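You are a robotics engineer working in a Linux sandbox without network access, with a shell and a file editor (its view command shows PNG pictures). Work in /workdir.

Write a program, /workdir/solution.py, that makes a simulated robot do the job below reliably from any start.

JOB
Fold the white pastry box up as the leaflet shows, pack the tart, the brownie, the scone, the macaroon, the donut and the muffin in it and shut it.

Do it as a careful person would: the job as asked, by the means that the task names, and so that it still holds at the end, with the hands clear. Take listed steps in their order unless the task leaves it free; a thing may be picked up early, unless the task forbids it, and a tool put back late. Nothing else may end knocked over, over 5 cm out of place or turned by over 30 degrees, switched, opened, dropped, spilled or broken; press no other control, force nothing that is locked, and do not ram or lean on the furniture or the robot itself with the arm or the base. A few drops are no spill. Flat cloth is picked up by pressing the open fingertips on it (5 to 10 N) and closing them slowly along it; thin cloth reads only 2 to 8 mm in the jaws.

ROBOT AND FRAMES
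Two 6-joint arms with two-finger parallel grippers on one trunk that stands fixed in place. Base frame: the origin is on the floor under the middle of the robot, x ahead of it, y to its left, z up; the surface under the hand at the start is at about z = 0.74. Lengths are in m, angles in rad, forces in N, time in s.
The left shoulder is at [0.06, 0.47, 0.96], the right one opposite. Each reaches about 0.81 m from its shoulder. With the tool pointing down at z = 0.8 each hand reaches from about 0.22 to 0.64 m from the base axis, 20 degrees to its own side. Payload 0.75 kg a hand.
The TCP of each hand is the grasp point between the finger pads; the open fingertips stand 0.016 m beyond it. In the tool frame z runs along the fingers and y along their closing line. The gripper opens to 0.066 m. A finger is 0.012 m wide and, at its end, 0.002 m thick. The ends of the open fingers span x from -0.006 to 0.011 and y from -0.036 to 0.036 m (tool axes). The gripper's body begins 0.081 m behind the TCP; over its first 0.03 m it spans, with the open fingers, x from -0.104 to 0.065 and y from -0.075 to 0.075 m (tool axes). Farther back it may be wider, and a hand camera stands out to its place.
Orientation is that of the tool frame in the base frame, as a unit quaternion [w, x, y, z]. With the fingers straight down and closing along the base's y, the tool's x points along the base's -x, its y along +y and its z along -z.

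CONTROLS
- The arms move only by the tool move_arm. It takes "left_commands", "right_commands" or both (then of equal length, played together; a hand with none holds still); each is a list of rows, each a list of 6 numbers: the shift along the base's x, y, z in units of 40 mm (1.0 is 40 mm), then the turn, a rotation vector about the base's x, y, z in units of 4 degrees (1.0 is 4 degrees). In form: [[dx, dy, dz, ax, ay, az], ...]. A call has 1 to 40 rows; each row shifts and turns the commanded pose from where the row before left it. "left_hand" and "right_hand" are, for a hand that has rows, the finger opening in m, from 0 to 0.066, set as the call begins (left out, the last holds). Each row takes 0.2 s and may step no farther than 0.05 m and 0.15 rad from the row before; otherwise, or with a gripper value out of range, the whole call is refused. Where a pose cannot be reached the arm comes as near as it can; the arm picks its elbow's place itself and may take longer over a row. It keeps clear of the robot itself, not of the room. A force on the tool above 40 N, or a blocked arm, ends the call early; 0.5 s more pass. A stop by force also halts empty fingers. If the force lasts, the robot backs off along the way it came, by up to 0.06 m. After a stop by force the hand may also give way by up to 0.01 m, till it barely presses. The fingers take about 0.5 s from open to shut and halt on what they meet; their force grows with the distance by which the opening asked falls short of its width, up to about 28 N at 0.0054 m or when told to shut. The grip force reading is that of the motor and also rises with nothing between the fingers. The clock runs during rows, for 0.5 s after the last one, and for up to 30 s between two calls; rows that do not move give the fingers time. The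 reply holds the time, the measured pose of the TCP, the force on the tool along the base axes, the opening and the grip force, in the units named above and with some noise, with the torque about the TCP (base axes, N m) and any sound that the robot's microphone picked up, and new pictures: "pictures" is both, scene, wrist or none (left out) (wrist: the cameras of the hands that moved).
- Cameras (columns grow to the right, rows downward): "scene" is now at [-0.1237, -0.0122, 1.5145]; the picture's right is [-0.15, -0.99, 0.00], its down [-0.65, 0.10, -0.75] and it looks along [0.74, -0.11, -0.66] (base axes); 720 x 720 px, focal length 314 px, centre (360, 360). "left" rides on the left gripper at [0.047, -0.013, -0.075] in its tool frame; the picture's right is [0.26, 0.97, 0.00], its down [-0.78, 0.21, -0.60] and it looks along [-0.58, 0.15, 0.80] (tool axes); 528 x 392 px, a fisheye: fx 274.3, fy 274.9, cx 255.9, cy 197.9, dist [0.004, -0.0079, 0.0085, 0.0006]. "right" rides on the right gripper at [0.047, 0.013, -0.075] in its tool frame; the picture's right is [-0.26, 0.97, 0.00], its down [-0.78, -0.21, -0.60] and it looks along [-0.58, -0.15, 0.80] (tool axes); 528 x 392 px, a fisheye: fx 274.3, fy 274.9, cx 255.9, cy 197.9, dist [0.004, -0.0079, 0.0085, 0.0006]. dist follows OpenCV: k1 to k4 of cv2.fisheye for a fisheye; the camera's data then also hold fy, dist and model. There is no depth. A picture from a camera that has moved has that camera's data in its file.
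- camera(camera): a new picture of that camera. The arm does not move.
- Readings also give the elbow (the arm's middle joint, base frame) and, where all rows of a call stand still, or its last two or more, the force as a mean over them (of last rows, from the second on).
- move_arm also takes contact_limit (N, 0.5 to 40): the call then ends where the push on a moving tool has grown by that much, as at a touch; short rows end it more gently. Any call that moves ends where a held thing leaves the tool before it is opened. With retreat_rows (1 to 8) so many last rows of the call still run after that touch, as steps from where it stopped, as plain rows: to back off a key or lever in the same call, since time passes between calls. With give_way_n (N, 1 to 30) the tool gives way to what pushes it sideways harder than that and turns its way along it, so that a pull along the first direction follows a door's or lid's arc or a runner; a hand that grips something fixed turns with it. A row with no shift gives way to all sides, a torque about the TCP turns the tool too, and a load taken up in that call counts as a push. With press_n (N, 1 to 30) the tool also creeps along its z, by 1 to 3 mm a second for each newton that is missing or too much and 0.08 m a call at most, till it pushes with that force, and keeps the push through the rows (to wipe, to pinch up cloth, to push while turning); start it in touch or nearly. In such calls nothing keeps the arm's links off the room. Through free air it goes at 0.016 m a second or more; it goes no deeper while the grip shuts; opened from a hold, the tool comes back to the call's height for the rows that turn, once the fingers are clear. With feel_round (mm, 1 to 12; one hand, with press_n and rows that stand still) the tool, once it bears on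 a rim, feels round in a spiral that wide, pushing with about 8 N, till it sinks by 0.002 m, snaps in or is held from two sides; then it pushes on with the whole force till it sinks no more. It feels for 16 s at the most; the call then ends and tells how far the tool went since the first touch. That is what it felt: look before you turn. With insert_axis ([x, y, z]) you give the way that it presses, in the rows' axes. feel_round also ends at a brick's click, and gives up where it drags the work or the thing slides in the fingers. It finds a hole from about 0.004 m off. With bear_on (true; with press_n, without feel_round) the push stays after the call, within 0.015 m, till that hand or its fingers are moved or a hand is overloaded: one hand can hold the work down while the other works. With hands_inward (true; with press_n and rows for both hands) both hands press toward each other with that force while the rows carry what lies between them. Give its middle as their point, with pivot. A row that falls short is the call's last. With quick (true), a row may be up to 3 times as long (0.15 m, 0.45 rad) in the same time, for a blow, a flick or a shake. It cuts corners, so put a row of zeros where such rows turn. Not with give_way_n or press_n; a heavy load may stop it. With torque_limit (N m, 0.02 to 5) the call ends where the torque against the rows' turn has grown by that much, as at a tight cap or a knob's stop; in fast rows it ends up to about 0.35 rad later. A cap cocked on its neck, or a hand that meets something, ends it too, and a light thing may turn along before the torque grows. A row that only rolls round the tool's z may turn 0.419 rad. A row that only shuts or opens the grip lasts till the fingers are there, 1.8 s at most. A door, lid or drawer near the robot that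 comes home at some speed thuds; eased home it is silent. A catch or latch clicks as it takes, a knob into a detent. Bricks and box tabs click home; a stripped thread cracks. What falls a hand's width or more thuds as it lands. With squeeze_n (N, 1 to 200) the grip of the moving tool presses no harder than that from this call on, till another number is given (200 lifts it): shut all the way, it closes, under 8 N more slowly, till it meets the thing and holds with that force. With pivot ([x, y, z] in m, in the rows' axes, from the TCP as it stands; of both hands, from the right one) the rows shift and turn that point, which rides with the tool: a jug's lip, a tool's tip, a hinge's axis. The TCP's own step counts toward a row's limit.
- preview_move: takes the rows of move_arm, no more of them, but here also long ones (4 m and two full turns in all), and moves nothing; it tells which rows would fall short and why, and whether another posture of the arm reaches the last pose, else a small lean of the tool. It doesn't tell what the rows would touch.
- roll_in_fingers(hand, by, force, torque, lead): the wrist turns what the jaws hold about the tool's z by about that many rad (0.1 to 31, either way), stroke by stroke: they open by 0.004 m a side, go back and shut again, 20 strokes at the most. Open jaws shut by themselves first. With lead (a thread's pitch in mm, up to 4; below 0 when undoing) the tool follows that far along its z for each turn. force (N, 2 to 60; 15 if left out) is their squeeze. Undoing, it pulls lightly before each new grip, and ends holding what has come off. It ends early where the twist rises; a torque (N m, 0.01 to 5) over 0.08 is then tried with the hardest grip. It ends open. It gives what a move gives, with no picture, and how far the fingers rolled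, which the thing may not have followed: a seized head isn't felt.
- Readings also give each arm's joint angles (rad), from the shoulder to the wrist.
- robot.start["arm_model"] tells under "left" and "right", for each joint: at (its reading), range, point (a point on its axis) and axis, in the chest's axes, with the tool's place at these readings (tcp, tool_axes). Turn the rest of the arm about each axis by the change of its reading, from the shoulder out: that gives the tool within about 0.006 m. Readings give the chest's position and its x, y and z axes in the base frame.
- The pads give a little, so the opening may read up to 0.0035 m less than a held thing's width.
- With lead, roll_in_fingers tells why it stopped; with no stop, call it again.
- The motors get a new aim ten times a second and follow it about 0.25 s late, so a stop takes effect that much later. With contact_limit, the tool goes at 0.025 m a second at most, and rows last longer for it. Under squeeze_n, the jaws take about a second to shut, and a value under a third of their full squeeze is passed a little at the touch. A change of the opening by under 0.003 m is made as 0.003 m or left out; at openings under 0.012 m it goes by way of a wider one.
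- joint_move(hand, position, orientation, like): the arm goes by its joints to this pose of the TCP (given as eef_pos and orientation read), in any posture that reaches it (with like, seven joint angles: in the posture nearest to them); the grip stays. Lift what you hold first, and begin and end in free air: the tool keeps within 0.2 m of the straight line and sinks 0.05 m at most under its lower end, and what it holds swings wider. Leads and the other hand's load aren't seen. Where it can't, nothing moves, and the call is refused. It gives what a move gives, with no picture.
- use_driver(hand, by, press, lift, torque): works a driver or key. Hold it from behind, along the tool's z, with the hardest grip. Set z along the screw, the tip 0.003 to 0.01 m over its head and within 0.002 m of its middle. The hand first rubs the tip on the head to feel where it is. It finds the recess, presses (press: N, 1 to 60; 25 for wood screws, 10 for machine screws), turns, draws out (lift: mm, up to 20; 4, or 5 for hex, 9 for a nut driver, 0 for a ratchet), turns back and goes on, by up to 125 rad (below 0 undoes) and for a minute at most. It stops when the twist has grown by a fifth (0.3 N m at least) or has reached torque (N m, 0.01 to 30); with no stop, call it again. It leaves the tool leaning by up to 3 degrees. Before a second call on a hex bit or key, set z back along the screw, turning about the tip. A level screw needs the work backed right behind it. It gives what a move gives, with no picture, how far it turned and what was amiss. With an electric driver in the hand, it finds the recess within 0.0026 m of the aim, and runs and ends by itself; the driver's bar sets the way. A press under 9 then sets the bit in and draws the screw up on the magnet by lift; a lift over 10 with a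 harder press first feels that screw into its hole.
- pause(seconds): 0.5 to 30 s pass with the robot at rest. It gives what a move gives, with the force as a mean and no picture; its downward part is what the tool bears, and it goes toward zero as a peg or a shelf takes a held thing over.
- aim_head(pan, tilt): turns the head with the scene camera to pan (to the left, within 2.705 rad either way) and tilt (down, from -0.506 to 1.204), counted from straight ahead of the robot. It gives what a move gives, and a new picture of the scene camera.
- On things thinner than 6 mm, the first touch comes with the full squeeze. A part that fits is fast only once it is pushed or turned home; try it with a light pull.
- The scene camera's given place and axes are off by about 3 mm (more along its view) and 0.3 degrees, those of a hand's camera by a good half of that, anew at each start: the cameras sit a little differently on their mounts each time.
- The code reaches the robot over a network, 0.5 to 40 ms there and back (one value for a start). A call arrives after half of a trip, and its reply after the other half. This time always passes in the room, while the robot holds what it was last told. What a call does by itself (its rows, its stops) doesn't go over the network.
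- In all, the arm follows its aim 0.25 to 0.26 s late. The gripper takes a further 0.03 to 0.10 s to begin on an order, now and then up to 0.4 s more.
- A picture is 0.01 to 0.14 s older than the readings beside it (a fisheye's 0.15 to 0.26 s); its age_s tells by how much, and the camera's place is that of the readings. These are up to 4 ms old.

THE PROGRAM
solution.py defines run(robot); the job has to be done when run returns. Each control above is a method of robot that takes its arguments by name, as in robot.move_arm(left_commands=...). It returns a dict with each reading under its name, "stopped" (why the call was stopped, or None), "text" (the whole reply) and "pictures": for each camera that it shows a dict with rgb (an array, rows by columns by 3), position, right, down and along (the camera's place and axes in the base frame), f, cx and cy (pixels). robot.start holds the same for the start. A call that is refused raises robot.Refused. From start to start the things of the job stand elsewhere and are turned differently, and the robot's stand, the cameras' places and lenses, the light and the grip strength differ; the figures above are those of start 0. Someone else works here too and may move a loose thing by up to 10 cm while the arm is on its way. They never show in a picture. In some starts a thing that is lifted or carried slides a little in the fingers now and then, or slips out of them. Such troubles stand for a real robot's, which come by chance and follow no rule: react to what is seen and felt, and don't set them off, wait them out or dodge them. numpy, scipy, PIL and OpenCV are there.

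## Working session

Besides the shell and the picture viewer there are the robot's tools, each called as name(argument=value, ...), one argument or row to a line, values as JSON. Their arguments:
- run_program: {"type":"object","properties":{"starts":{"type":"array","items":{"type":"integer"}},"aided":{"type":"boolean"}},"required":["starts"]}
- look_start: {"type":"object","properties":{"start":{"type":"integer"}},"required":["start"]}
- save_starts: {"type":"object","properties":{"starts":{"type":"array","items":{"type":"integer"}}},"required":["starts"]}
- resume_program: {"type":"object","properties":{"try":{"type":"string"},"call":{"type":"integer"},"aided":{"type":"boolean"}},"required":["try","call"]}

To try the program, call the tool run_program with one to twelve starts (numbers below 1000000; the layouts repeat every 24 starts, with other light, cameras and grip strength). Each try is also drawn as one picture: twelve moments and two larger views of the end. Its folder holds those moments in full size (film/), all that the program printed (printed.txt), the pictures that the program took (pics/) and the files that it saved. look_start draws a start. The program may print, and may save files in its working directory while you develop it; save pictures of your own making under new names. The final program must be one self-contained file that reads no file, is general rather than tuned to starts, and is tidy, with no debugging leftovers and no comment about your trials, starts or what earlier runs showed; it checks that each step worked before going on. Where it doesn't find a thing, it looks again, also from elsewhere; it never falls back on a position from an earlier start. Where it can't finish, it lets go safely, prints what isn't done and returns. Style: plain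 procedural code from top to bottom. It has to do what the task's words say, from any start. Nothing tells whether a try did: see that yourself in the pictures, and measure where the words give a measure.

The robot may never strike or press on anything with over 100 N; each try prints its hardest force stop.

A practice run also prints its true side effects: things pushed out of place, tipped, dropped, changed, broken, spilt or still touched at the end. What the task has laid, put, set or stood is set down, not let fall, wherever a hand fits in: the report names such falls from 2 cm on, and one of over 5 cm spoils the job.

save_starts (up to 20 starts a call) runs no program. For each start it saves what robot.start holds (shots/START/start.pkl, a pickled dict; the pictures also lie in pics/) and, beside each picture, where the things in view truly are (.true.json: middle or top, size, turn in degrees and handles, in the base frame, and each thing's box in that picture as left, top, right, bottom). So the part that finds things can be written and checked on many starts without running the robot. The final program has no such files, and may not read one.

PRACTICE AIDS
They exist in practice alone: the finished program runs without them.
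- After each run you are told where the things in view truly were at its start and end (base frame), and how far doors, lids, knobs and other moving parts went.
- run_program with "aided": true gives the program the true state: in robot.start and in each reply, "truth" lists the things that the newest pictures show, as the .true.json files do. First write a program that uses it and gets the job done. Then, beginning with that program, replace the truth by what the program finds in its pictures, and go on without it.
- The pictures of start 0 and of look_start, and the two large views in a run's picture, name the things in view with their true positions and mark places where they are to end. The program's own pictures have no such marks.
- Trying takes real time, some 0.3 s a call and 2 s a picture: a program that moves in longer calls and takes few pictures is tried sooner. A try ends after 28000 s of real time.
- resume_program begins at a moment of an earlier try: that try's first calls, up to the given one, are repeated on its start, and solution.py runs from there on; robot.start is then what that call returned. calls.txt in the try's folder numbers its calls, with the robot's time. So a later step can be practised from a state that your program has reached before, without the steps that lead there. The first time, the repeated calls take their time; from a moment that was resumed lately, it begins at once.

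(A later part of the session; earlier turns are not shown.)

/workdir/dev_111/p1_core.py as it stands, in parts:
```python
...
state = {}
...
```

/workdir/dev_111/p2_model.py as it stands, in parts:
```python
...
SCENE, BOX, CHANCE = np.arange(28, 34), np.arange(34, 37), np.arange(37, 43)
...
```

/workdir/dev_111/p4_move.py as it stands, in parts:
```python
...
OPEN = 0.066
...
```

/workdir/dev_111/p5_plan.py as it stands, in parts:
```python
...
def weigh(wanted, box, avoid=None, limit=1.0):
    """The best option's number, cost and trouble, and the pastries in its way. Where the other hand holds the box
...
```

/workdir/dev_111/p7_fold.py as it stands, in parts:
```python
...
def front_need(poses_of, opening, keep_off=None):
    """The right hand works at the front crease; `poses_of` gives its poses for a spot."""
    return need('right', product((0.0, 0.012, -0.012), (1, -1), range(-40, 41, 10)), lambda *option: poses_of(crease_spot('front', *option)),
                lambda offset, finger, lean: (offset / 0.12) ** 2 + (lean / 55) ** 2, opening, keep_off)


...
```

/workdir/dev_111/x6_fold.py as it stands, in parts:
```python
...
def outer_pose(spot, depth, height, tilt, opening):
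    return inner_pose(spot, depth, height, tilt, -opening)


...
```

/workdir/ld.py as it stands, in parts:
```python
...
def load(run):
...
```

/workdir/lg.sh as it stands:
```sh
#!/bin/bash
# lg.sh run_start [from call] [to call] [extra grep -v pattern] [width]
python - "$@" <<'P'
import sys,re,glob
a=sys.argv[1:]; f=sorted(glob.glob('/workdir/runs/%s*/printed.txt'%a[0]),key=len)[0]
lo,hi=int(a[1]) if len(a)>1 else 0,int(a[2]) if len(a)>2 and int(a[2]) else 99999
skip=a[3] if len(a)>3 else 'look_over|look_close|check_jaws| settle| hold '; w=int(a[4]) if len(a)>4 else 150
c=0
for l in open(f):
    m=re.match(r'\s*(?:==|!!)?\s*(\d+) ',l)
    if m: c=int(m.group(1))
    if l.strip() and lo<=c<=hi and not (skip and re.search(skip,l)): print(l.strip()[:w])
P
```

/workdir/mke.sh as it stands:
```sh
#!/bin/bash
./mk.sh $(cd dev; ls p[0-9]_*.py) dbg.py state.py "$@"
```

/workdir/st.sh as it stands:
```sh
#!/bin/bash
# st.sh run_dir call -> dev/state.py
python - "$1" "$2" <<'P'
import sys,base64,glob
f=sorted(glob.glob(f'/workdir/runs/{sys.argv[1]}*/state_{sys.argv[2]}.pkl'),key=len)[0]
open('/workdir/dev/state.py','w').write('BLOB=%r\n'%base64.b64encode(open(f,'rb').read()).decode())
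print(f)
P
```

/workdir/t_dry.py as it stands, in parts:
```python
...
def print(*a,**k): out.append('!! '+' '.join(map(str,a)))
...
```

```bash
cd /workdir; cat dev/p1_core.py; sed -n 1,110p dev/p2_model.py
```

```text
"""Fold the white pastry box, pack the six pastries and shut the lid."""
from itertools import product

import cv2
import numpy as np
from scipy.ndimage import map_coordinates
from scipy.optimize import least_squares
from scipy.spatial.transform import Rotation

HANDS = ('left', 'right')
TABLE = 0.74
CARD = 0.0015
UP = np.array([0.0, 0.0, 1.0])

state = {}


class Mishap(Exception):
    """A step went wrong and may be tried again."""


class GiveUp(Exception):
    """A step cannot be finished; the text says which."""


# ---------------------------------------------------------------- geometry

def turn(axis, degrees):
    return cv2.Rodrigues(unit(axis) * np.radians(degrees))[0]


def about_z(a):
    c, s = np.cos(a), np.sin(a)
    return np.array([[c, -s, 0.0], [s, c, 0.0], [0.0, 0.0, 1.0]])


def about_y(a):
    c, s = np.cos(a), np.sin(a)
    return np.array([[c, 0.0, s], [0.0, 1.0, 0.0], [-s, 0.0, c]])


def rotvec(matrix):
    return Rotation.from_matrix(matrix).as_rotvec()


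def from_rotvec(vector):
    return Rotation.from_rotvec(vector).as_matrix()


def unit(v):
    v = np.asarray(v, float)
    return v / np.maximum(np.linalg.norm(v, axis=-1, keepdims=True), 1e-12)


def other(hand):
    return HANDS[1 - HANDS.index(hand)]


def wrap(angle):
    return (angle + np.pi) % (2 * np.pi) - np.pi


# ---------------------------------------------------------------- arm kinematics

SHOULDER = {'left': np.array([0.06, 0.47, 0.96]), 'right': np.array([0.06, -0.47, 0.96])}
JOINT_SIGN = {'left': np.array([-1, 1, 1, -1, 1, -1]), 'right': np.ones(6)}
UPPER_ARM, ELBOW_BEND, FOREARM, WRIST_TO_TCP = 0.30594, 0.1974, 0.3, 0.1998
JOINT_LOW = np.array([-3.0, -1.78, 0.2, -3.0, -1.8, -3.0])
JOINT_HIGH = np.array([3.0, 1.17, 3.05, 3.0, 2.15, 3.0])


def chain(hand, q):
    """Tool position and axes, and a point on and the direction of each joint's axis."""
    waist = about_z(q[0])
    shoulder = SHOULDER[hand]
    elbow = shoulder + UPPER_ARM * (waist @ about_y(q[1] + ELBOW_BEND))[:, 2]
    forearm = waist @ about_y(q[1] + q[2])
    wrist = elbow + FOREARM * forearm[:, 2]
    rolled = forearm @ about_z(q[3])
    tool = rolled @ about_y(q[4]) @ about_z(q[5])
    points = np.array([shoulder, shoulder, elbow, wrist, wrist, wrist])
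    axes = np.array([waist[:, 2], waist[:, 1], waist[:, 1], forearm[:, 2], rolled[:, 1], tool[:, 2]])
    return wrist + WRIST_TO_TCP * tool[:, 2], tool, points, axes


def forward(hand, q):
    return chain(hand, q)[:2]


def jacobian(hand, q):
    tcp, _, points, axes = chain(hand, q)
    return np.vstack([np.cross(axes, tcp - points).T, axes.T])


def inverse(hand, tcp, tool, near=None):
    """Joint angles for a pose; the wrist is bent the way that lies nearest to `near`."""
    w = tcp - WRIST_TO_TCP * tool[:, 2] - SHOULDER[hand]
    d = min(np.linalg.norm(w), UPPER_ARM + FOREARM - 1e-5)
    lean = np.arctan2(np.hypot(w[0], w[1]), w[2])
    a = np.arccos((UPPER_ARM ** 2 + d * d - FOREARM ** 2) / (2 * UPPER_ARM * d))
    b = np.arccos((FOREARM ** 2 + d * d - UPPER_ARM ** 2) / (2 * FOREARM * d))
    waist, shoulder = np.arctan2(w[1], w[0]), lean - a - ELBOW_BEND
    m = (about_z(waist) @ about_y(lean + b)).T @ tool
    q = np.array([waist, shoulder, lean + b - shoulder, np.arctan2(m[1, 2], m[0, 2]),
                  np.arccos(np.clip(m[2, 2], -1, 1)), np.arctan2(m[2, 1], -m[2, 0])])
    if near is None:
        return q
    options = [near + wrap(x - near) for x in (q, q + [0, 0, 0, np.pi, -2 * q[4], np.pi])]
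    return min(options, key=lambda x: np.abs(x - near).sum())


def gravity_torque(hand, q):
    _, tool, points, axes = chain(hand, q)
    shoulder, elbow, wrist = points[0], points[2], points[3]
    weights = ((7.8, 0.4 * shoulder + 0.6 * elbow, 2), (2.9, 0.6 * elbow + 0.4 * wrist, 3),
               (4.9, 0.15 * elbow + 0.85 * wrist, 4), (7.8, wrist + 0.1 * tool[:, 2], 6))
    torque = np.zeros(6)
    for weight, centre, joints in weights:
        arm = centre - points[:joints]
        torque[:joints] += weight * (arm[:, 0] * axes[:joints, 1] - arm[:, 1] * axes[:joints, 0])
    return torque


def read_joints(reply, hand):
    w, x, y, z = reply[hand + '_orientation']
    near = np.array(reply[hand + '_joint angles'])[[0, 1, 3, 4, 5, 6]] * JOINT_SIGN[hand]
    return inverse(hand, np.array(reply[hand + '_eef_pos']), Rotation.from_quat([x, y, z, w]).as_matrix(), near)


# ---------------------------------------------------------------- cameras

def make_view(reply, camera):
    picture = reply['pictures'][camera]
    view = {'camera': camera, 'rgb': picture['rgb'].astype(np.float32),
            'focal': np.array([picture['f'], picture.get('fy', picture['f'])]),
            'centre': np.array([picture['cx'], picture['cy']]),
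            'dist': picture.get('dist'),
            'pos': np.array(picture['position']),
            'axes': np.array([picture['right'], picture['down'], picture['along']]),
            'joints': {hand: read_joints(reply, hand) for hand in HANDS},
            'opening': {hand: reply[hand + '_grip_width'] for hand in HANDS}}
    view['given'] = (view['pos'], view['axes'])
    return view


def to_pixels(view, points):
    c = (np.asarray(points) - view['pos']) @ view['axes'].T
    if view['dist'] is None:
        return view['centre'] + view['focal'] * c[..., :2] / np.maximum(c[..., 2:], 1e-3)
    r = np.maximum(np.hypot(c[..., 0], c[..., 1]), 1e-9)
    t = np.minimum(np.arctan2(r, c[..., 2]), 1.6)
    k = view['dist']
    bent = t * (1 + t ** 2 * (k[0] + t ** 2 * (k[1] + t ** 2 * (k[2] + t ** 2 * k[3]))))
    return view['centre'] + view['focal'] * c[..., :2] * (bent / r)[..., None]


def to_rays(view, pixels):
    n = (np.asarray(pixels, float) - view['centre']) / view['focal']
    if view['dist'] is None:
        return unit(np.concatenate([n, np.ones_like(n[..., :1])], -1)) @ view['axes']
    bent = np.maximum(np.linalg.norm(n, axis=-1, keepdims=True), 1e-9)
    k, t = view['dist'], bent
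    for _ in range(6):
        t = bent / (1 + t ** 2 * (k[0] + t ** 2 * (k[1] + t ** 2 * (k[2] + t ** 2 * k[3]))))
    return np.concatenate([n / bent * np.sin(t), np.cos(t)], -1) @ view['axes']


def on_level(view, pixels, z):
    rays = to_rays(view, pixels)
    return view['pos'] + rays * (z - view['pos'][2]) / np.minimum(rays[..., 2:], -1e-3)


def sample(image, pixels, order=1):
    return map_coordinates(image, [pixels[..., 1], pixels[..., 0]], order=order)


def picture_normals(view, points, along, outward):
    """Pixels of edge points, and unit normals of the edges in the picture that point outward."""
    pixels = to_pixels(view, points)
    normals = unit(to_pixels(view, points + 0.0005 * along) - pixels)[:, ::-1] * [1, -1]
    side = ((to_pixels(view, points + 0.0005 * outward) - pixels) * normals).sum(1)
    return pixels, normals * np.where(side < 0, -1, 1)[:, None]


def peak(scores, offsets):
    """Place and height of the highest score of each row, and whether it lies inside the row."""
    best = scores.argmax(1)
    k = np.clip(best, 1, scores.shape[1] - 2)
    rows = np.arange(len(k))
    before, here, after = scores[rows, k - 1], scores[rows, k], scores[rows, k + 1]
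    bend = np.minimum(before - 2 * here + after, -1e-6)
    return offsets[k] + np.clip(0.5 * (before - after) / bend, -1, 1) * (offsets[1] - offsets[0]), here, best == k

# ---------------------------------------------------------------- the box
# Box frame: origin in the middle of the floor, +y toward the lid, z up from the table.
# A panel: parent, a point on its crease, the way it reaches from there, its outline when flat.
# The floor's own angle is the pitch of the box about its front edge.

SIDE_X, EAR_Y, END_Y, WALL = 0.101, 0.102, 0.1045, 0.052
LID_X, LID_START, LID_END = 0.0975, 0.1565, 0.3585


def rectangle(half_width, y0, y1):
    return [(-half_width, y0), (half_width, y0), (half_width, y1), (-half_width, y1)]


def build_panels():
    panels = {
        'floor': ('table', (0, -END_Y), (0, 1), rectangle(SIDE_X, -END_Y, END_Y)),
        'front': ('floor', (0, -END_Y), (0, -1), rectangle(0.1015, -END_Y, -0.1565)),
        'top': ('front', (0, -0.1565), (0, -1), rectangle(0.0995, -0.1565, -0.1612)),
        'inner': ('top', (0, -0.1612), (0, -1), rectangle(0.099, -0.1612, -0.2105)),
        'back': ('floor', (0, END_Y), (0, 1), rectangle(0.1015, END_Y, LID_START)),
        'lid': ('back', (0, LID_START), (0, 1), rectangle(LID_X, LID_START, LID_END)),
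        'flap': ('lid', (0, LID_END), (0, 1), [(-0.095, LID_END), (0.095, LID_END), (0.081, 0.4025), (-0.081, 0.4025)]),
    }
    for s, tag in ((-1, '-'), (1, '+')):
        shapes = {
            'side': ('floor', (SIDE_X, 0), (1, 0), [(SIDE_X, -EAR_Y), (0.153, -EAR_Y), (0.153, EAR_Y), (SIDE_X, EAR_Y)]),
            'front ear': ('side' + tag, (0.127, -EAR_Y), (0, -1),
                          [(0.103, -EAR_Y), (0.153, -EAR_Y), (0.153, -0.14), (0.142, -0.16), (0.103, -0.16)]),
            'back ear': ('side' + tag, (0.127, EAR_Y), (0, 1),
                         [(0.103, EAR_Y), (0.153, EAR_Y), (0.153, 0.138), (0.142, 0.1585), (0.103, 0.1585)]),
            'wing': ('lid', (LID_X, 0.258), (1, 0),
                     [(LID_X, 0.162), (LID_X, 0.353), (0.1405, 0.337), (0.1405, 0.21), (0.125, 0.182), (0.11, 0.167)]),
        }
        for name, (parent, crease, reach, outline) in shapes.items():
            panels[name + tag] = (parent, (s * crease[0], crease[1]), (s * reach[0], reach[1]),
                                  [(s * x, y) for x, y in outline])
    return panels


PANELS = build_panels()
HINGES = [name for name in PANELS if name != 'floor'] + ['floor']


def inside_outline(outline, points):
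    """Whether flat points lie in a convex outline."""
    a = np.array(outline)
    edge = np.roll(a, -1, 0) - a
    rel = points[..., None, :] - a
    cross = edge[:, 0] * rel[..., 1] - edge[:, 1] * rel[..., 0]
    return (cross >= 0).all(-1) | (cross <= 0).all(-1)


def build_marks(spacing=0.006):
    """Points along the panels' outlines: panel, place, direction, outward normal, and the panel
    that lies beyond the point on the flat blank, if there is one."""
    marks = []
    for name, (parent, crease, reach, outline) in PANELS.items():
        corners = np.array(outline)
        for a, b in zip(corners, np.roll(corners, -1, 0)):
            length = np.linalg.norm(b - a)
            along = (b - a) / length
            normal = np.array([along[1], -along[0]])
            normal *= np.sign(normal @ (a - corners.mean(0)))
            for d in np.arange(0.004, length - 0.003, spacing):
                p = a + along * d
                beyond = [n for n in PANELS if n != name and inside_outline(PANELS[n][3], p + normal * 0.004)]
                marks.append((name, p, along, normal, beyond[0] if beyond else ''))
    return {key: np.array([m[i] for m in marks]) for i, key in enumerate(('panel', 'at', 'along', 'out', 'beyond'))}


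MARKS = build_marks()


def panel_frames(box, angles):
    """Rotation and shift of each panel, from the flat blank to the base frame."""
    frames, table = {}, (about_z(box[2]), np.array([box[0], box[1], TABLE + CARD / 2]))
    for name, (parent, crease, reach, _) in PANELS.items():
        angle = angles[HINGES.index(name)]
        axis, pivot = np.array([reach[1], -reach[0], 0.0]), np.array([crease[0], crease[1], 0.0])
        k = np.array([[0, 0, axis[1]], [0, 0, -axis[0]], [-axis[1], axis[0], 0.0]])
        fold = np.eye(3) + np.sin(angle) * k + (1 - np.cos(angle)) * k @ k
        rotation, shift = frames.get(parent, table)
        frames[name] = (rotation @ fold, shift + rotation @ (pivot - fold @ pivot))
    return frames


def place_marks(frames, chosen, key='at'):
    placed = np.zeros((len(chosen), 3))
    names = MARKS['panel'][chosen]
    for name in set(names):
        rotation, shift = frames[name]
        mine = names == name
        placed[mine] = MARKS[key][chosen[mine]] @ rotation[:, :2].T + (shift if key == 'at' else 0)
    return placed


# ---------------------------------------------------------------- what is known, and how well
# One vector holds the arms' joint offsets and camera tilts, the scene camera's error,
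# the box's pose, its crease angles, and the chance error of the picture at hand.

ARM = {'left': np.arange(0, 14), 'right': np.arange(14, 28)}
SCENE, BOX, CHANCE = np.arange(28, 34), np.arange(34, 37), np.arange(37, 43)
CREASE = {name: 43 + i for i, name in enumerate(HINGES)}
CREASES = np.array(list(CREASE.values()))


def start_estimate():
    spread = np.full(43 + len(HINGES), 0.002)
    for hand in HANDS:
        spread[ARM[hand]] = [0.02, 0.015, 0.015, 0.05, 0.05, 0.05] + [0.004] * 3 + [0.0015] * 3 + [0.001, 0.002]
```

```bash
cd /workdir; sed -n '/^traced(.judge/,$p' dev/dbg.py | cut -c1-260; echo ------; cat dev/e40.py
```

```text
traced('judge',lambda r,h,c:'%d %s %s %s'%(r,[int(s) for s in state['scores']],status(),parts(state['reply'])))
traced('hold',lambda r,h,*a:'%s %s'%(h,(np.array(state['touch'])-TABLE)*1000))
traced('settle',lambda r,*a,**k:str(np.array(r,float)))
traced('move_box',lambda r,t:'%s'%(t*[1000,1000,57.3]))
traced('carry_box',lambda r,h,o,c:'%s %s %s %s'%(h,o,c*[1000,1000,57.3],status()))
traced('easier_side',lambda r:r)
traced('pinch_up',lambda r,s,t,q:'sq%.1f touch %.1f/%.1f felt %.0f true %s'%(q,*(t*1000),r,' '.join('%.1f'%true_angles(state['reply']).get(n,-9) for n in SIDES)))
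def nearest_true(p):
    T=state.get('true pastries',{}); T.update(true_pastries(state['reply'])); state['true pastries']=T
    if not T: return '(%.0f,%.0f)%.2f'%(p['at'][0]*1000,p['at'][1]*1000,p['score'])
    n=min(T,key=lambda n:np.linalg.norm(np.array(T[n]['centre'][:2])-p['at'][:2])); e=(p['at'][:2]-T[n]['centre'][:2])*1000
    return '%s(%.0f,%.0f)e(%.0f,%.0f)%.2f%s'%(n[:3],p['at'][0]*1000,p['at'][1]*1000,e[0],e[1],p['score'],'' if np.isnan(p['turn']) else 'sq')
traced('find_pastries',lambda r:' '.join(nearest_true(p) for p in state['loose']))
traced('see_pastries',lambda r,*a,**k:' '.join(nearest_true(p) for p in r) or 'none')
traced('check_jaws',lambda r,h,*a:'%s %.1f/%.0f'%(h,jaws(h)[0]*1000,jaws(h)[1]))
_attempt=attempt
STOP_AT=None
class Done(Exception): pass
def attempt(what,step,*arguments):
    key=(what,arguments)
    if state.get('key'):
        if state['key']!=key: return state.get('first')
        state['key']=None
    if STOP_AT and what.startswith(STOP_AT): save_state(key); print('STOP',state['calls'],what); raise Done()
    state['tag']=what; save_state(key); t=time.process_time()
    print('== %d t=%.0f %s %s'%(state['calls'],state['reply']['time_s'],what,arguments))
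    r=_attempt(what,step,*arguments)
    if r: state['first']=r
    peek('cpu %.0f'%(time.process_time()-t))
    return r
_run=run
_start_arms=start_arms
def start_arms(robot):
    _start_arms(robot); state['calls']=0
def guarded(f):
    try: f()
    except Done: pass
    except Exception: print('CRASH',' | '.join(l.strip() for l in traceback.format_exc().split('\n')[-9:] if l.strip(' ~^')))
    pickle.dump((LOG,state['mount']),open('log.pkl','wb'))
    print('END',state['calls'],state['reply']['time_s']); print(' '*3500)
def load_state(robot):
    state.update(pickle.loads(base64.b64decode(BLOB))); state['robot']=Spy(robot); state['reply']=robot.start
def resumed(robot):
    load_state(robot)
    try: do_job(); print('The box is folded, packed and shut.')
    except GiveUp as step: print('Not done',step)
    let_go()
    for hand in HANDS: rest(hand)
def run(robot):
    guarded(lambda: resumed(robot) if robot.start['time_s']>0.01 else _run(Spy(robot)))
------

_move=move
def move(paths,*a,**k):
    _move(paths,*a,**k)
    if state['arm']['left']['holds']=='wall':
        h=list(paths)[0]; sp=state['sp']
        say('mv',h,inner_tip(sp,-RAISE_OPENING) if h=='right' else TIP)
        snapshot('right'); T={t['name'].replace('white pastry box','').strip():t for t in state['reply']['truth']}
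        print('    ',parts(state['reply']),' '.join('%s%s'%(n[:5],(in_box(T[n]['centre'])*1000).round()) for n in ('','front wall','inner wall') if n in T))
def exp(robot):
    load_state(robot); state['sp']=crease_spot('front',0,-1,10); print(insist(raise_needs()[1]))
    try: raise_front()
    except Mishap as m: print(m)
def run(robot): guarded(lambda: exp(robot))
```

```bash
cd /workdir; ./lg.sh 112_start38 277 340 | cut -c1-200 | head -60; echo; ./lg.sh 112_start42 301 345 | cut -c1-200 | head -40
```

```text
277 peek cpu 5 s-=90 fe-=79 be-=98 fe+=78 s+=87 box(381,122,22.7) err(0.4,-4.8,-0.4)
== 277 t=541 raising the front wall ()
293 judge 2 [209, 165, 253] box(377,126,22.3) err(-0.6,-4.5,-0.2) OFF T:0/44 F:-3/6 s+=90 be+=98 fe+=78 T=44 F=6 fe-=79
raising the front wall: the front wall stays down
311 judge 2 [216, 155, 301] box(385,127,22.6) err(0.1,-4.2,-0.2) OFF T:0/44 s+=90 be+=98 fe+=78 T=44 F=2 fe-=79
raising the front wall: the front wall stays down
329 judge 2 [225, 150, 304] box(388,126,22.7) err(-0.7,-4.9,-0.2) OFF T:0/44 s+=90 be+=98 fe+=78 T=44 fe-=79
raising the front wall: the front wall stays down

301 peek cpu 9 s-=90 fe-=79 be-=98 fe+=76 s+=88 box(412,122,23.0) err(0.4,-1.9,-0.5) OFF s-:82/90
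== 301 t=566 raising the front wall ()
317 judge 0 [323, 202, 266] box(416,121,23.3) err(-1.7,-2.8,-0.3) OFF T:0/33 F:34/13 s+=89 be+=98 T=33 fe+=76 F=13 fe-=79
318 peek cpu 1 s+=89 be+=98 T=33 fe+=76 F=13 fe-=79 box(416,121,23.3) err(-1.7,-2.8,-0.3) OFF T:0/33 F:34/13
== 318 t=596 rolling the front wall ()
!! 338 ['stopped in row 2 (left hand): the force on the tool passed its limit at 40 N (the readings are from after the stop); the commanded']
rolling the front wall: stopped in row 2 (left hand): the force on the tool passed its limit at 40 N (the readings are from after the stop); the comma
```

```bash
cd /workdir; ./st.sh 112_start38 277; sed -i 's/crease_spot(.front.,0,-1,10)/crease_spot("front",0,-1,-20)/' dev/e40.py; ./mke.sh e40.py
```

```text
/workdir/runs/112_start38/state_277.pkl
```

resume_program(
  try="112_start38",
  call=277,
  aided=true,
)

```text
start 38: the program ran to its end; ended at 569 s after 23 calls; force stops 0; side effects: none; picture: runs/113_start38/film.png
truly, at the start (base frame, m): white pastry box middle [0.391, 0.208, 0.741], turned 13.0 degrees; tart middle [0.326, -0.099, 0.751], turned -112.0 degrees; white pastry box inside top [0.391, 0.21, 0.742], turned 13.0 degrees; brownie middle [0.357, -0.256, 0.751], turned -177.0 degrees; scone middle [0.413, -0.181, 0.753], turned -18.0 degrees; macaroon middle [0.241, -0.154, 0.754], turned 62.0 degrees; donut middle [0.552, -0.085, 0.75], turned -39.0 degrees; muffin middle [0.487, -0.334, 0.755], turned -99.0 degrees; white pastry box front wall middle [0.421, 0.081, 0.741], turned to -0.0 degrees (shut 90.0, open 0.0); white pastry box wall top middle [0.428, 0.054, 0.741], turned to -0.0 degrees (shut 90.0, open 0.0); white pastry box inner wall middle [0.434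, 0.026, 0.741], turned to -0.0 degrees (shut 90.0, open 0.0); white pastry box left front ear middle [0.298, 0.051, 0.741], turned to -0.0 degrees (shut 90.0, open 0.0); white pastry box left side middle [0.268, 0.179, 0.741], turned to 0.0 degrees (shut 90.0, open 0.0); white pastry box right front ear middle [0.545, 0.11, 0.741], turned to -0.0 degrees (shut 90.0, open 0.0); white pastry box right side middle [0.515, 0.238, 0.741], turned to 0.0 degrees (shut 90.0, open 0.0); white pastry box back wall middle [0.361, 0.336, 0.741], turned to -0.0 degrees (shut 90.0, open 0.0)
truly, at the end (base frame, m): white pastry box middle [0.376, 0.131, 0.741], turned 23.0 degrees; tart middle [0.326, -0.099, 0.751], turned -112.0 degrees; white pastry box inside top [0.375, 0.132, 0.742], turned 23.0 degrees; brownie middle [0.357, -0.256, 0.751], turned -177.0 degrees; scone middle [0.413, -0.181, 0.753], turned -18.0 degrees; macaroon middle [0.241, -0.154, 0.754], turned 62.0 degrees; donut middle [0.552, -0.085, 0.75], turned -39.0 degrees; muffin middle [0.487, -0.334, 0.755], turned -99.0 degrees; white pastry box right side middle [0.469, 0.17, 0.767], turned to 90.2 degrees (shut 90.0, open 0.0); white pastry box inner wall middle [0.443, -0.031, 0.769], turned to 0.3 degrees (shut 90.0, open 0.0); white pastry box right back ear middle [0.406, 0.25, 0.767], turned to 98.3 degrees (shut 90.0, open 0.0); white pastry box right front ear middle [0.484, 0.059, 0.767], turned to 78.1 degrees (shut 90.0, open 0.0); white pastry box wall top middle [0.436, -0.015, 0.747], turned to 45.0 degrees (shut 90.0, open 0.0); white pastry box front wall middle [0.426, 0.01, 0.743], turned to 5.0 degrees (shut 90.0, open 0.0); white pastry box left front ear middle [0.35, 0.003,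 0.768], turned to 78.8 degrees (shut 90.0, open 0.0); white pastry box back wall middle [0.325, 0.251, 0.741], turned to 0.1 degrees (shut 90.0, open 0.0)
truly, parts that move: white pastry box front wall turns from 90 (shut) to 0 (open) degrees: -0 at the start, -14 to 18.2 on the way, 5 at the end; white pastry box wall top turns from 90 (shut) to 0 (open) degrees: -0 at the start, -4.3 to 87.3 on the way, 45 at the end; white pastry box inner wall turns from 90 (shut) to 0 (open) degrees: -0 at the start, -3.6 to 11.4 on the way, 0.3 at the end; white pastry box left front ear turns from 90 (shut) to 0 (open) degrees: -0 at the start, -81.6 to 152.5 on the way, 78.8 at the end; white pastry box left side turns from 90 (shut) to 0 (open) degrees: 0 at the start, 0 to 167.6 on the way, 89.8 at the end; white pastry box right front ear turns from 90 (shut) to 0 (open) degrees: -0 at the start, -81.9 to 151.4 on the way, 78.1 at the end; white pastry box right side turns from 90 (shut) to 0 (open) degrees: 0 at the start, 0 to 168 on the way, 90.2 at the end; white pastry box back wall turns from 90 (shut) to 0 (open) degrees: -0 at the start, -1.5 to 9.1 on the way, 0.1 at the end
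```

```bash
cd /workdir; cat runs/113_start38/printed.txt | cut -c1-220 | head -50
```

```text
(1, 0.0, 1, 15)
    277 settle [  0.  -1. -20.]
    279 look_over 268/291 box(381,121,22.6) err(0.1,-5.1,-0.3)
    279 look_close left box(384,119,22.5) err(2.9,-7.2,-0.5) s90.0/93.9
    281 check_jaws left 0.6/33
282 mv r tip [  -3.1 -220.1   54.8] err [-3.1  5.4 -5.2] [-0.3  0.3  0.1] F [-8. -6.  2.] w45.1/0 s+=90 be+=99 fe+=78 fe-=79
     s+=90 be+=99 fe+=78 fe-=79 [1. 7. 1.] front[   2. -123.    1.] inner[   2. -180.    1.]
    284 look_over 256/275 box(382,121,22.3) err(-0.4,-5.2,-0.4)
    284 look_close right box(378,120,22.5) err(-4.7,-6.0,-0.3) s93.1/93.9
285 mv r tip [  -0.2 -224.2   19.8] err [-0.2  1.3  2.8] [ 0.3 -0.  -0.1] F [2. 1. 4.] w45.1/0 
     s+=90 be+=99 fe+=78 fe-=79 [6. 4. 1.] front[   7. -127.    1.] inner[   8. -183.    1.]
287 mv l tip [101.9   8.9  49.9] err [0.9 0.8 0.8] [ 0.5 -0.2 -0.2] F [ 8. -5. -4.] w0.6/33 
     s+=90 I=-4 T=-4 F=-12 be+=98 fe+=78 fe-=79 B=9 [ 4. 13. 23.] front[   3. -115.   43.] inner[   3. -172.   38.]
289 mv r tip [   3.1 -189.8   19.3] err [ 3.1 -4.3  2.3] [ 0.3 -0.2 -0.6] F [-6. -9.  4.] w45.1/0 
     I=-2 s+=90 T=-4 F=-14 be+=98 fe+=78 fe-=79 B=8 [ 5. 16. 22.] front[   5. -113.   40.] inner[   4. -169.   33.]
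291 mv r tip [   2.2 -100.7  111.1] err [2.2 1.8 2.1] [ 0.2 -0.5 -0.1] F [-4. -8.  1.] w45.1/1 
     s+=89 I=11 T=87 F=18 fe+=80 fe-=79 be+=98 B=8 [ 5. 18. 23.] front[   2. -107.   54.] inner[   1. -112.   91.]
293 mv r tip [   2.3 -207.1  156.5] err [2.3 2.4 3.5] [ 0.6 -0.6 -0.1] F [ 9.  8. -1.] w45.1/0 
     s+=90 be+=98 fe+=78 T=45 F=5 B=7 fe-=79 [ 5. 16. 24.] front[   4. -111.   50.] inner[   4. -151.   83.]
295 mv l tip [100.2   0.7  29.3] err [-0.8  0.7  1.3] [-0.4 -0.3 -0. ] F [-7.  5.  3.] w0.6/33 
     s+=90 be+=98 fe+=78 F=5 T=45 fe-=79 [ 2. 11.  3.] front[   2. -120.    3.] inner[   2. -166.   28.]
    300 judge 2 [207, 168, 282] box(375,125,22.6) err(-0.4,-6.0,-0.0) OFF T:0/45 F:-4/5 s+=90 be+=98 fe+=78 T=45 F=5 fe-=79
the front wall stays down
END 300 568.8
                                                                                                                                                                                                                            
```

```bash
cd /workdir; cat dev/p5_plan.py; cat ld.py | head -60
```

```text
# ---------------------------------------------------------------- reach and clearance

REST = {'left': (0.27, 0.43, 1.03), 'right': (0.27, -0.43, 1.03)}


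def posture(hand, tcp, tool):
    """For many poses at once: the wrist's reach, the waist's and the shoulder's angle, and the forearm's axes as rows."""
    w = tcp - WRIST_TO_TCP * tool[..., 2] - SHOULDER[hand]
    reach, waist = np.linalg.norm(w, axis=-1), np.arctan2(w[..., 1], w[..., 0])
    slope, crook = np.arctan2(np.hypot(w[..., 0], w[..., 1]), w[..., 2]), np.arccos(np.minimum(reach / 0.605, 1))
    c, s, up, out = np.cos(waist), np.sin(waist), np.cos(slope + crook), np.sin(slope + crook)
    axes = np.stack([up * c, up * s, -out, -s, c, 0 * s, out * c, out * s, up], -1)
    return reach, waist, slope - crook - ELBOW_BEND, axes.reshape(*reach.shape, 3, 3)


def strain(hand, tcp, tool):
    """How near poses are to the arm's limits: 0 is easy, over 1 is not to be used."""
    reach, waist, shoulder, forearm = posture(hand, tcp, tool)
    m = forearm @ tool
    roll, bend = np.arctan2(m[..., 1, 2], m[..., 0, 2]), np.arccos(np.clip(m[..., 2, 2], -1, 1))
    spin = np.arctan2(m[..., 2, 1], -m[..., 2, 0])
    terms = [(reach - 0.52) / 0.072, (0.24 - reach) / 0.08, (0.6 - bend) / 0.35, (bend - 1.75) / 0.3,
             (np.abs(roll) - 1.9) / 0.8, (np.abs(spin) - 2.2) / 0.65, (np.abs(waist) - 1.7) / 0.5, (shoulder - 0.93) / 0.2]
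    return np.maximum(np.max(terms, 0), 0)


def arm_balls(hand, tcp, tool, opening):
    """Centres and radii of balls that cover the fingers (the first eight, from the tips up), the hand and the forearm."""
    balls = [(x, s * (opening / 2 + y), z, r) for x, y, z, r in
             ((0.003, 0.003, 0.006, 0.007), (0.001, 0.007, -0.009, 0.012), (-0.001, 0.011, -0.03, 0.017),
              (-0.003, 0.016, -0.058, 0.027)) for s in (1, -1)]
    balls += [(0.0, y, -0.097, 0.025) for y in (-0.058, -0.029, 0.0, 0.029, 0.058)]
    balls += [(-0.05, 0.0, -0.115, 0.028), (-0.08, 0.0, -0.108, 0.031), (0.04, 0.0, -0.097, 0.026)]
    balls = np.array(balls + [(0.0, 0.0, z, 0.042) for z in (-0.135, -0.17, -WRIST_TO_TCP)])
    centres = tcp[..., None, :] + balls[:, :3] @ np.swapaxes(tool, -1, -2)
    forearm = centres[..., -1:, :] - np.linspace(0.06, FOREARM, 5)[:, None] * posture(hand, tcp, tool)[3][..., 2:, :]
    return np.concatenate([centres, forearm], -2), np.r_[balls[:, 3], np.full(5, 0.045)]


def stacked(poses):
    return np.array([pose[0] for pose in poses]), np.array([pose[1] for pose in poses])


def standing_arm(hand):
    return arm_balls(hand, *state['arm'][hand]['goal'], state['arm'][hand]['opening'])


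def gaps_to_each(balls, things):
    """The clearance of sets of balls from each of some other balls."""
    squares = (balls[0] ** 2).sum(-1)[..., None] + (things[0] ** 2).sum(-1)[..., None, :] - 2 * balls[0] @ np.swapaxes(things[0], -1, -2)
    return (np.sqrt(np.maximum(squares, 0)) - balls[1][:, None] - things[1]).min(-2)


def gap_between(balls, things):
    return gaps_to_each(balls, things).min(-1, initial=1.0)


def gap_to_room(balls):
    """Clearance of a hand's body from the table, and of the whole arm from the platform and the leaflet."""
    centres, radii = balls
    table = (centres[..., 6:, 2] - radii[6:] - TABLE).min(-1)
    platform = np.linalg.norm(np.maximum(centres[..., [0, 2]] - [PLATFORM_FRONT, PLATFORM_TOP], 0), axis=-1)
    return np.minimum(table, (np.minimum(platform - 0.012, gap_to_leaflet(centres) - 0.006) - radii).min(-1))


def frames_with(degrees):
    """The panels' frames, with some creases at other angles than they have now."""
    angles = state['x'][CREASES].copy()
    for name, angle in degrees.items():
        angles[HINGES.index(name)] = np.radians(angle)
    return panel_frames(state['x'][BOX], angles)


def family(name):
    """A panel and all that hang on it."""
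    return [name] + [n for child in PANELS if PANELS[child][0] == name for n in family(child)]


def card_points(part='floor', degrees=()):
    """Points on the edges of a panel and of all that hang on it, and on the face of the lid."""
    frames, edges = frames_with(dict(degrees)), np.flatnonzero(np.isin(MARKS['panel'], family(part)))[::3]
    face = np.array([(x, y, 0.0) for x in (-0.06, -0.02, 0.02, 0.06) for y in (0.2, 0.24, 0.28, 0.32)])
    return np.vstack([place_marks(frames, edges), face @ frames['lid'][0].T + frames['lid'][1]])


def standing_card():
    points = card_points()
    points = points[points[:, 2] > TABLE + 0.02]
    return points, np.zeros(len(points))


def pastry_balls(places):
    centres = np.reshape(places, (-1, 3)) * [1, 1, 0] + (TABLE + 0.006) * UP
    return centres, np.full(len(centres), PASTRY_RADIUS)


def places_of(pastries):
    return [pastry['at'] for pastry in pastries]


def loose_pastries():
    return pastry_balls(places_of(state['loose']))


def packed_pastries():
    return pastry_balls([box_point(*slot) for slot in state['packed']])


def joined(*sets):
    return np.vstack([balls[0] for balls in sets]), np.concatenate([balls[1] for balls in sets])


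# ---------------------------------------------------------------- needs
# A need lists the ways in which a hand could do a step: for each option a few telling poses,
# kept in the box frame so that they can be judged for other places of the box too.

TOO_HARD = 6


def need(hand, options, poses_of, dislike, opening=OPEN, keep_off=None):
    options = list(options)
    tcp, tool = stacked([stacked(poses_of(*option)) for option in options])
    centres, radii = arm_balls(hand, tcp, tool, opening)
    keep_off = keep_off or pastry_balls([])
    return {'hand': hand, 'options': options, 'tcp': in_box(tcp), 'tool': about_z(-state['x'][BOX[2]]) @ tool, 'opening': opening,
            'dislike': np.array([dislike(*option) for option in options]), 'keep off': (in_box(keep_off[0]), keep_off[1]),
            'sweeps': np.zeros((0, 3)),
            'crowding': (0.016 - gap_between((centres[..., :-5, :], radii[:-5]), keep_off).min(1)) / 0.016}


def need_poses(wanted, box):
    spin = about_z(box[2])
    return wanted['tcp'] @ spin.T + [box[0], box[1], TABLE], spin @ wanted['tool']


def option_balls(wanted, box, number):
    centres, radii = arm_balls(wanted['hand'], *(part[number] for part in need_poses(wanted, box)), wanted['opening'])
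    return centres.reshape(-1, 3), np.tile(radii, len(centres))


def troubles(wanted, box, avoid=None):
    """For each option how near it comes to the limits (over 1 is too near), and which pastries are in its way."""
    tcp, tool = need_poses(wanted, box)
    balls = arm_balls(wanted['hand'], tcp, tool, wanted['opening'])
    tips = balls[0][..., :2, :]
    overhang = np.where(tips[..., 2] < TABLE + 0.013, (0.022 - within_table(tips)) / 0.012, 0).max(-1)
    forearm = (balls[0][..., -5:, :] - [box[0], box[1], TABLE]) @ about_z(box[2]), balls[1][-5:]
    terms = [strain(wanted['hand'], tcp, tool), (0.025 - gap_to_room(balls)) / 0.02, overhang,
             (0.025 - gap_between(forearm, wanted['keep off'])) / 0.025]
    if avoid is not None:
        terms.append((0.05 - gap_between(balls, avoid)) / 0.035)
    trouble = np.maximum(np.max(terms, (0, 2)), wanted['crowding'])
    if 'lid' in wanted:
        lid = wanted['lid'] @ about_z(box[2]).T + [box[0], box[1], TABLE]
        trouble = np.maximum(trouble, (0.025 - gap_to_room((lid, np.zeros(lid.shape[1])))) / 0.02)
    return trouble + state['wariness'], gaps_to_each(balls, loose_pastries()).min(1) < 0.006


def cost_of(trouble, limit):
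    return np.minimum(trouble, 2.0) ** 2 + TOO_HARD * (trouble > limit)


def weigh(wanted, box, avoid=None, limit=1.0):
    """The best option's number, cost and trouble, and the pastries in its way. Where the other hand holds the box
    meanwhile, an option also bears what it costs that hand to keep clear of it."""
    trouble, blocked = troubles(wanted, box, avoid)
    cost = cost_of(trouble, limit) + wanted['dislike']
    if 'holder' in wanted:
        alone = troubles(wanted['holder'], box)[0]
        holding = np.maximum(np.vstack([wanted['nearness'], alone]), alone)
        extra = cost_of(holding, limit) + wanted['holder']['dislike']
        cost += extra[:-1].min(1) - extra[-1].min()
        trouble = np.maximum(trouble, holding[:-1].min(1))
    best = (cost + blocked.sum(1)).argmin()
    return best, cost[best], trouble[best], blocked[best]


def choose(wanted):
    """The best option as the box lies now, or None if none will do."""
    best, _, trouble, blocked = weigh(wanted, state['x'][BOX])
    return wanted['options'][best] if trouble <= 1 and not blocked.any() else None


def best_option(wanted, boxes):
    """The cost and the option that does best at all these poses of the box."""
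    trouble, blocked = (np.max(part, 0) for part in zip(*[troubles(wanted, box) for box in boxes]))
    cost = cost_of(trouble, 1.1) + wanted['dislike'] + TOO_HARD * blocked.any(1)
    return cost.min(), wanted['options'][cost.argmin()]


# ---------------------------------------------------------------- ways through free air

def raised(pose, height):
    """The pose lifted till the lowest part of the hand is at least `height` over the table."""
    centres, radii = arm_balls('left', *pose, OPEN)
    lowest = min((centres[:19, 2] - radii[:19]).min(), (pose[0] + pose[1] @ TIP)[2])
    return pose[0] + UP * max(0.0, TABLE + height - lowest), pose[1]


def route(hand, pose, height, retreat):
    """Poses that lead up, across by the joints over all that stands in the way, and to just over the given pose.
    On the way across, the waist swings outward by `retreat`."""
    start = raised(state['arm'][hand]['goal'], height)
    first, last = inverse(hand, *start, state['arm'][hand]['q']), inverse(hand, *raised(pose, height))
    count = int((np.abs(last - first).max() + 2 * retreat) / 0.1) + 1
    outward = np.array([retreat if hand == 'left' else -retreat, 0, 0, 0, 0, 0])
    steps = [first + (last - first) * t + outward * min(1, 4 * t, 4 - 4 * t) for t in np.linspace(0, 1, count + 1)]
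    tcp, tool = stacked([raised(forward(hand, q), height) for q in steps])
    lifts = np.arange(0, 0.25, 0.015)
    balls = arm_balls(hand, tcp[:, None] + lifts[:, None] * UP, np.repeat(tool[:, None], len(lifts), 1), OPEN)
    gaps = np.minimum(gap_to_room(balls), gap_between(balls, standing_card()))
    lift = np.pad(lifts[np.minimum(gaps, 0.018).argmax(1)], 1)
    return list(zip(tcp + np.max([lift[:-2], lift[1:-1], lift[2:]], 0)[:, None] * UP, tool))


def rest_pose(hand):
    return np.array(REST[hand]), tool_axes(0.0)


def is_idle(hand):
    return not is_pressing(hand) and not state['arm'][hand]['holds']


def travel(hand, pose, height=0.07, **options):
    """Take a hand through free air to a pose, by a way that keeps clear of the other arm."""
    if not state['arm'][hand]['exact']:
        move({hand: [raised(state['arm'][hand]['goal'], height)]})
        fix_aim(hand)
    avoid, best = standing_arm(other(hand)), (-np.inf, None)
    for retreat, extra in ((0, 0), (0.2, 0), (0, 0.08), (0.4, 0), (0.4, 0.08), (0.7, 0.08)):
        poses = route(hand, pose, height + extra, retreat)
        gaps = gap_between(arm_balls(hand, *stacked(poses), OPEN), avoid)
        best = max(best, (gaps.min(), poses), key=lambda b: b[0])
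        if gaps.min() >= min(0.04, gaps[0], gaps[-1]):
            break
    move({hand: best[1] + [pose]}, step=0.04, degrees=8.0, **options)


def rest(hand):
    if is_pressing(hand):
        lift_off(hand)
    if np.linalg.norm(state['arm'][hand]['goal'][0] - REST[hand]) > 0.02:
        travel(hand, rest_pose(hand))


def make_way(hand, pose):
    """Send the other hand to its rest if it has nothing to do and stands near this pose."""
    if is_idle(other(hand)) and gap_between(arm_balls(hand, *pose, OPEN), standing_arm(other(hand))) < 0.15:
        rest(other(hand))


def lift_off(hand, height=0.03):
    tcp, tool = state['arm'][hand]['goal']
    move({hand: [(tcp + 0.004 * UP, tool)]}, step=0.002, touching=(hand,))
    move({hand: [(tcp + height * UP, tool)]})


def draw_back(hand, distance, **options):
    tcp, tool = state['arm'][hand]['goal']
    move({hand: [(tcp - distance * tool[:, 2], tool)]}, step=0.012, **options)


import pickle,numpy as np,cv2,json,sys,glob
for f in sorted(glob.glob('/workdir/dev/p[0-9]_*.py')): exec(open(f).read())
np.set_printoptions(linewidth=200, precision=1, suppress=True)
def log(run):
    L,m=pickle.load(open(f'/workdir/runs/{run}/log.pkl','rb'))[:2]; state['mount']=m; return L
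def sheet(ims,cols,name='m'):
    ims=[np.clip(i,0,255).astype(np.uint8) for i in ims]; ims=[np.dstack([i]*3) if i.ndim==2 else i for i in ims]
    ims+= [np.zeros_like(ims[0])]*(-len(ims)%cols)
    cv2.imwrite(f'/workdir/pics/{name}.png',np.vstack([np.hstack(ims[i:i+cols]) for i in range(0,len(ims),cols)])[...,::-1])
def plot(extra=(),size=440):
    k=size/0.95
    px=lambda p:(int((0.62-p[1])*k*0.85),int((0.85-p[0])*k*0.85+20))
    X,Y=np.meshgrid(np.arange(int(size*0.72)),np.arange(size),indexing='ij')
    P=np.dstack([0.85-(X-20)/k/0.85,0.62-Y/k/0.85,0*X+TABLE+0.001])
    im=np.where((within_table(P)>0)[...,None],[200,170,120],[60,60,60]).astype(np.uint8)
    im[gap_to_leaflet(P)<0.002]=(120,160,230)
    for pts,c in extra:
        for p in pts: cv2.circle(im,px(p),1,c,-1)
    for p in card_points(): cv2.circle(im,px(p),1,(255,255,255),-1)
    for p in state['loose']: cv2.circle(im,px(p['at']),int(0.025*k*0.85),(200,40,40),-1)
    for h in HANDS:
        for r in (0.56,0.68): cv2.circle(im,px(SHOULDER[h]),int(r*k*0.85),(0,120,0),1)
    return im

def load(run):
    d=glob.glob(f'/workdir/runs/{run}*')[0] if '/' not in run else run
    L,m=pickle.load(open(d+'/log.pkl','rb'))[:2]; state['mount']=m
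    files={c:sorted(glob.glob(d+f'/pics/*_{c}.png'),key=lambda f:int(f.split('/')[-1].split('_')[0])) for c in ('scene','left','right')}
    for c in files:
        mine=[e for e in L if c in e[2]['pictures']]
        for e,f in zip(mine[::-1],files[c][::-1]): e[2]['pictures'][c]['file']=f
    last={}
    out=[]
    for call,tag,r,x,cov in L:
        last.update({k:v for k,v in r.items() if k not in('pictures','truth')})
        for c in r['pictures']: out.append({'call':call,'tag':tag,'camera':c,'reply':dict(last,pictures=r['pictures'],truth=r.get('truth',[])),'x':x,'cov':cov})
    return out
def view_of(e):
    r=e['reply']; p=dict(r['pictures'][e['camera']]); p['rgb']=cv2.imread(p['file'])[...,::-1]
    state['x'],state['cov'],state['reply']=e['x'].copy(),e['cov'].copy(),r
    return make_view(dict(r,pictures={e['camera']:p}),e['camera'])
_src=open('/workdir/dev/dbg.py').read()
exec(_src[_src.index('TRUE_NAMES='):_src.index('class Spy')])
def load_st(run,call):
    d=glob.glob(f'/workdir/runs/{run}'+('' if run.endswith('/') else '*'))[0]
    c=max(int(f.split('_')[-1][:-4]) for f in glob.glob(d+'/state_*.pkl') if int(f.split('_')[-1][:-4])<=call)
    state.update(pickle.load(open(d+f'/state_{c}.pkl','rb'))); state.setdefault('springy',{}); state.setdefault('wariness',0)
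```

```bash
cd /workdir; cat > t_rf.py <<'E'
from ld import *
def path_for(tilt):
    return ((-0.125,0.017),(-0.075,0.017),(-0.077,0.06),(-0.05,0.096),(0.002,0.109),(-0.1,0.135))
for f in sorted(glob.glob('runs/1[01]*_start*/state_*.pkl')):
    s=pickle.load(open(f,'rb'))
    if not s['key'] or not s['key'][0].startswith('raising the front'): continue
    state.update(s); state.setdefault('wariness',0)
    out=[]
    for tilt in (-25,-38,-45,-52):
        w=front_need(lambda spot:[outer_pose(spot,d,h,tilt,OPEN) for d,h in path_for(tilt)],OPEN)
        b,c,t,bl=weigh(w,state['x'][BOX])
        out.append('%d:%s t%.2f b%d'%(tilt,np.array(w['options'][b])[1:].astype(int),t,bl.sum()))
    print(f[5:16],state['x'][BOX]*[1000,1000,57.3],*out)
E
python t_rf.py
```

```text
100_start15 [327.9 121.   12.3] -25:[ -1 -10] t0.29 b0 -38:[-1  0] t0.00 b0 -45:[-1  0] t0.00 b0 -52:[-1  0] t0.10 b0
100_start2/ [332.5 103.8  17.4] -25:[-1  0] t0.14 b0 -38:[-1  0] t0.00 b0 -45:[-1  0] t0.00 b0 -52:[-1  0] t0.10 b0
100_start23 [393.7 141.9  32.5] -25:[ -1 -30] t0.40 b1 -38:[ -1 -30] t0.18 b1 -45:[ -1 -20] t0.38 b1 -52:[ -1 -20] t0.31 b1
104_start28 [367.5  43.   23.6] -25:[-1  0] t0.03 b0 -38:[-1  0] t0.00 b0 -45:[-1  0] t0.00 b0 -52:[-1  0] t0.10 b0
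104_start30 [415.   81.3  13. ] -25:[ -1 -10] t0.13 b1 -38:[-1  0] t0.14 b1 -45:[-1  0] t0.00 b1 -52:[-1  0] t0.10 b1
104_start33 [290.5 101.4  -7.9] -25:[-1 10] t0.20 b1 -38:[-1 10] t0.27 b1 -45:[-1 10] t0.10 b1 -52:[-1 10] t0.15 b1
104_start34 [345.5 141.2   7.5] -25:[-1  0] t0.38 b0 -38:[-1  0] t0.00 b1 -45:[-1  0] t0.00 b1 -52:[-1  0] t0.10 b1
111_start26 [330.  102.4  17.2] -25:[-1  0] t0.09 b0 -38:[-1  0] t0.00 b0 -45:[-1  0] t0.00 b0 -52:[-1  0] t0.10 b0
111_start32 [294.  101.3   2.5] -25:[-1 10] t0.00 b0 -38:[-1 10] t0.00 b0 -45:[-1  0] t0.15 b0 -52:[-1  0] t0.11 b0
111_start39 [334.2 123.   13. ] -25:[ -1 -10] t0.21 b0 -38:[-1  0] t0.00 b0 -45:[-1  0] t0.00 b0 -52:[-1  0] t0.10 b0
112_start35 [344.6 120.7  12.4] -25:[-1  0] t0.27 b0 -38:[-1  0] t0.00 b0 -45:[-1  0] t0.00 b0 -52:[ -1 -20] t0.68 b0
112_start36 [368.   81.7  13.2] -25:[-1  0] t0.08 b0 -38:[-1  0] t0.00 b0 -45:[ -1 -10] t0.00 b0 -52:[ -1 -20] t0.41 b0
112_start37 [329.6  83.9  -3. ] -25:[-1 10] t0.00 b0 -38:[-1 10] t0.00 b0 -45:[-1 10] t0.00 b0 -52:[-1 10] t0.15 b0
112_start38 [381.3 121.6  22.7] -25:[ -1 -20] t0.26 b0 -38:[ -1 -10] t0.20 b0 -45:[ -1 -10] t0.06 b0 -52:[ -1 -10] t0.09 b0
112_start41 [387.9 140.7  -1.6] -25:[-1  0] t0.50 b0 -38:[-1 20] t0.60 b0 -45:[-1  0] t0.10 b1 -52:[-1  0] t0.10 b1
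112_start42 [412.4 122.1  23. ] -25:[ -1 -20] t0.36 b0 -38:[ -1 -20] t0.07 b0 -45:[ -1 -20] t0.00 b0 -52:[ -1 -10] t0.28 b0
```

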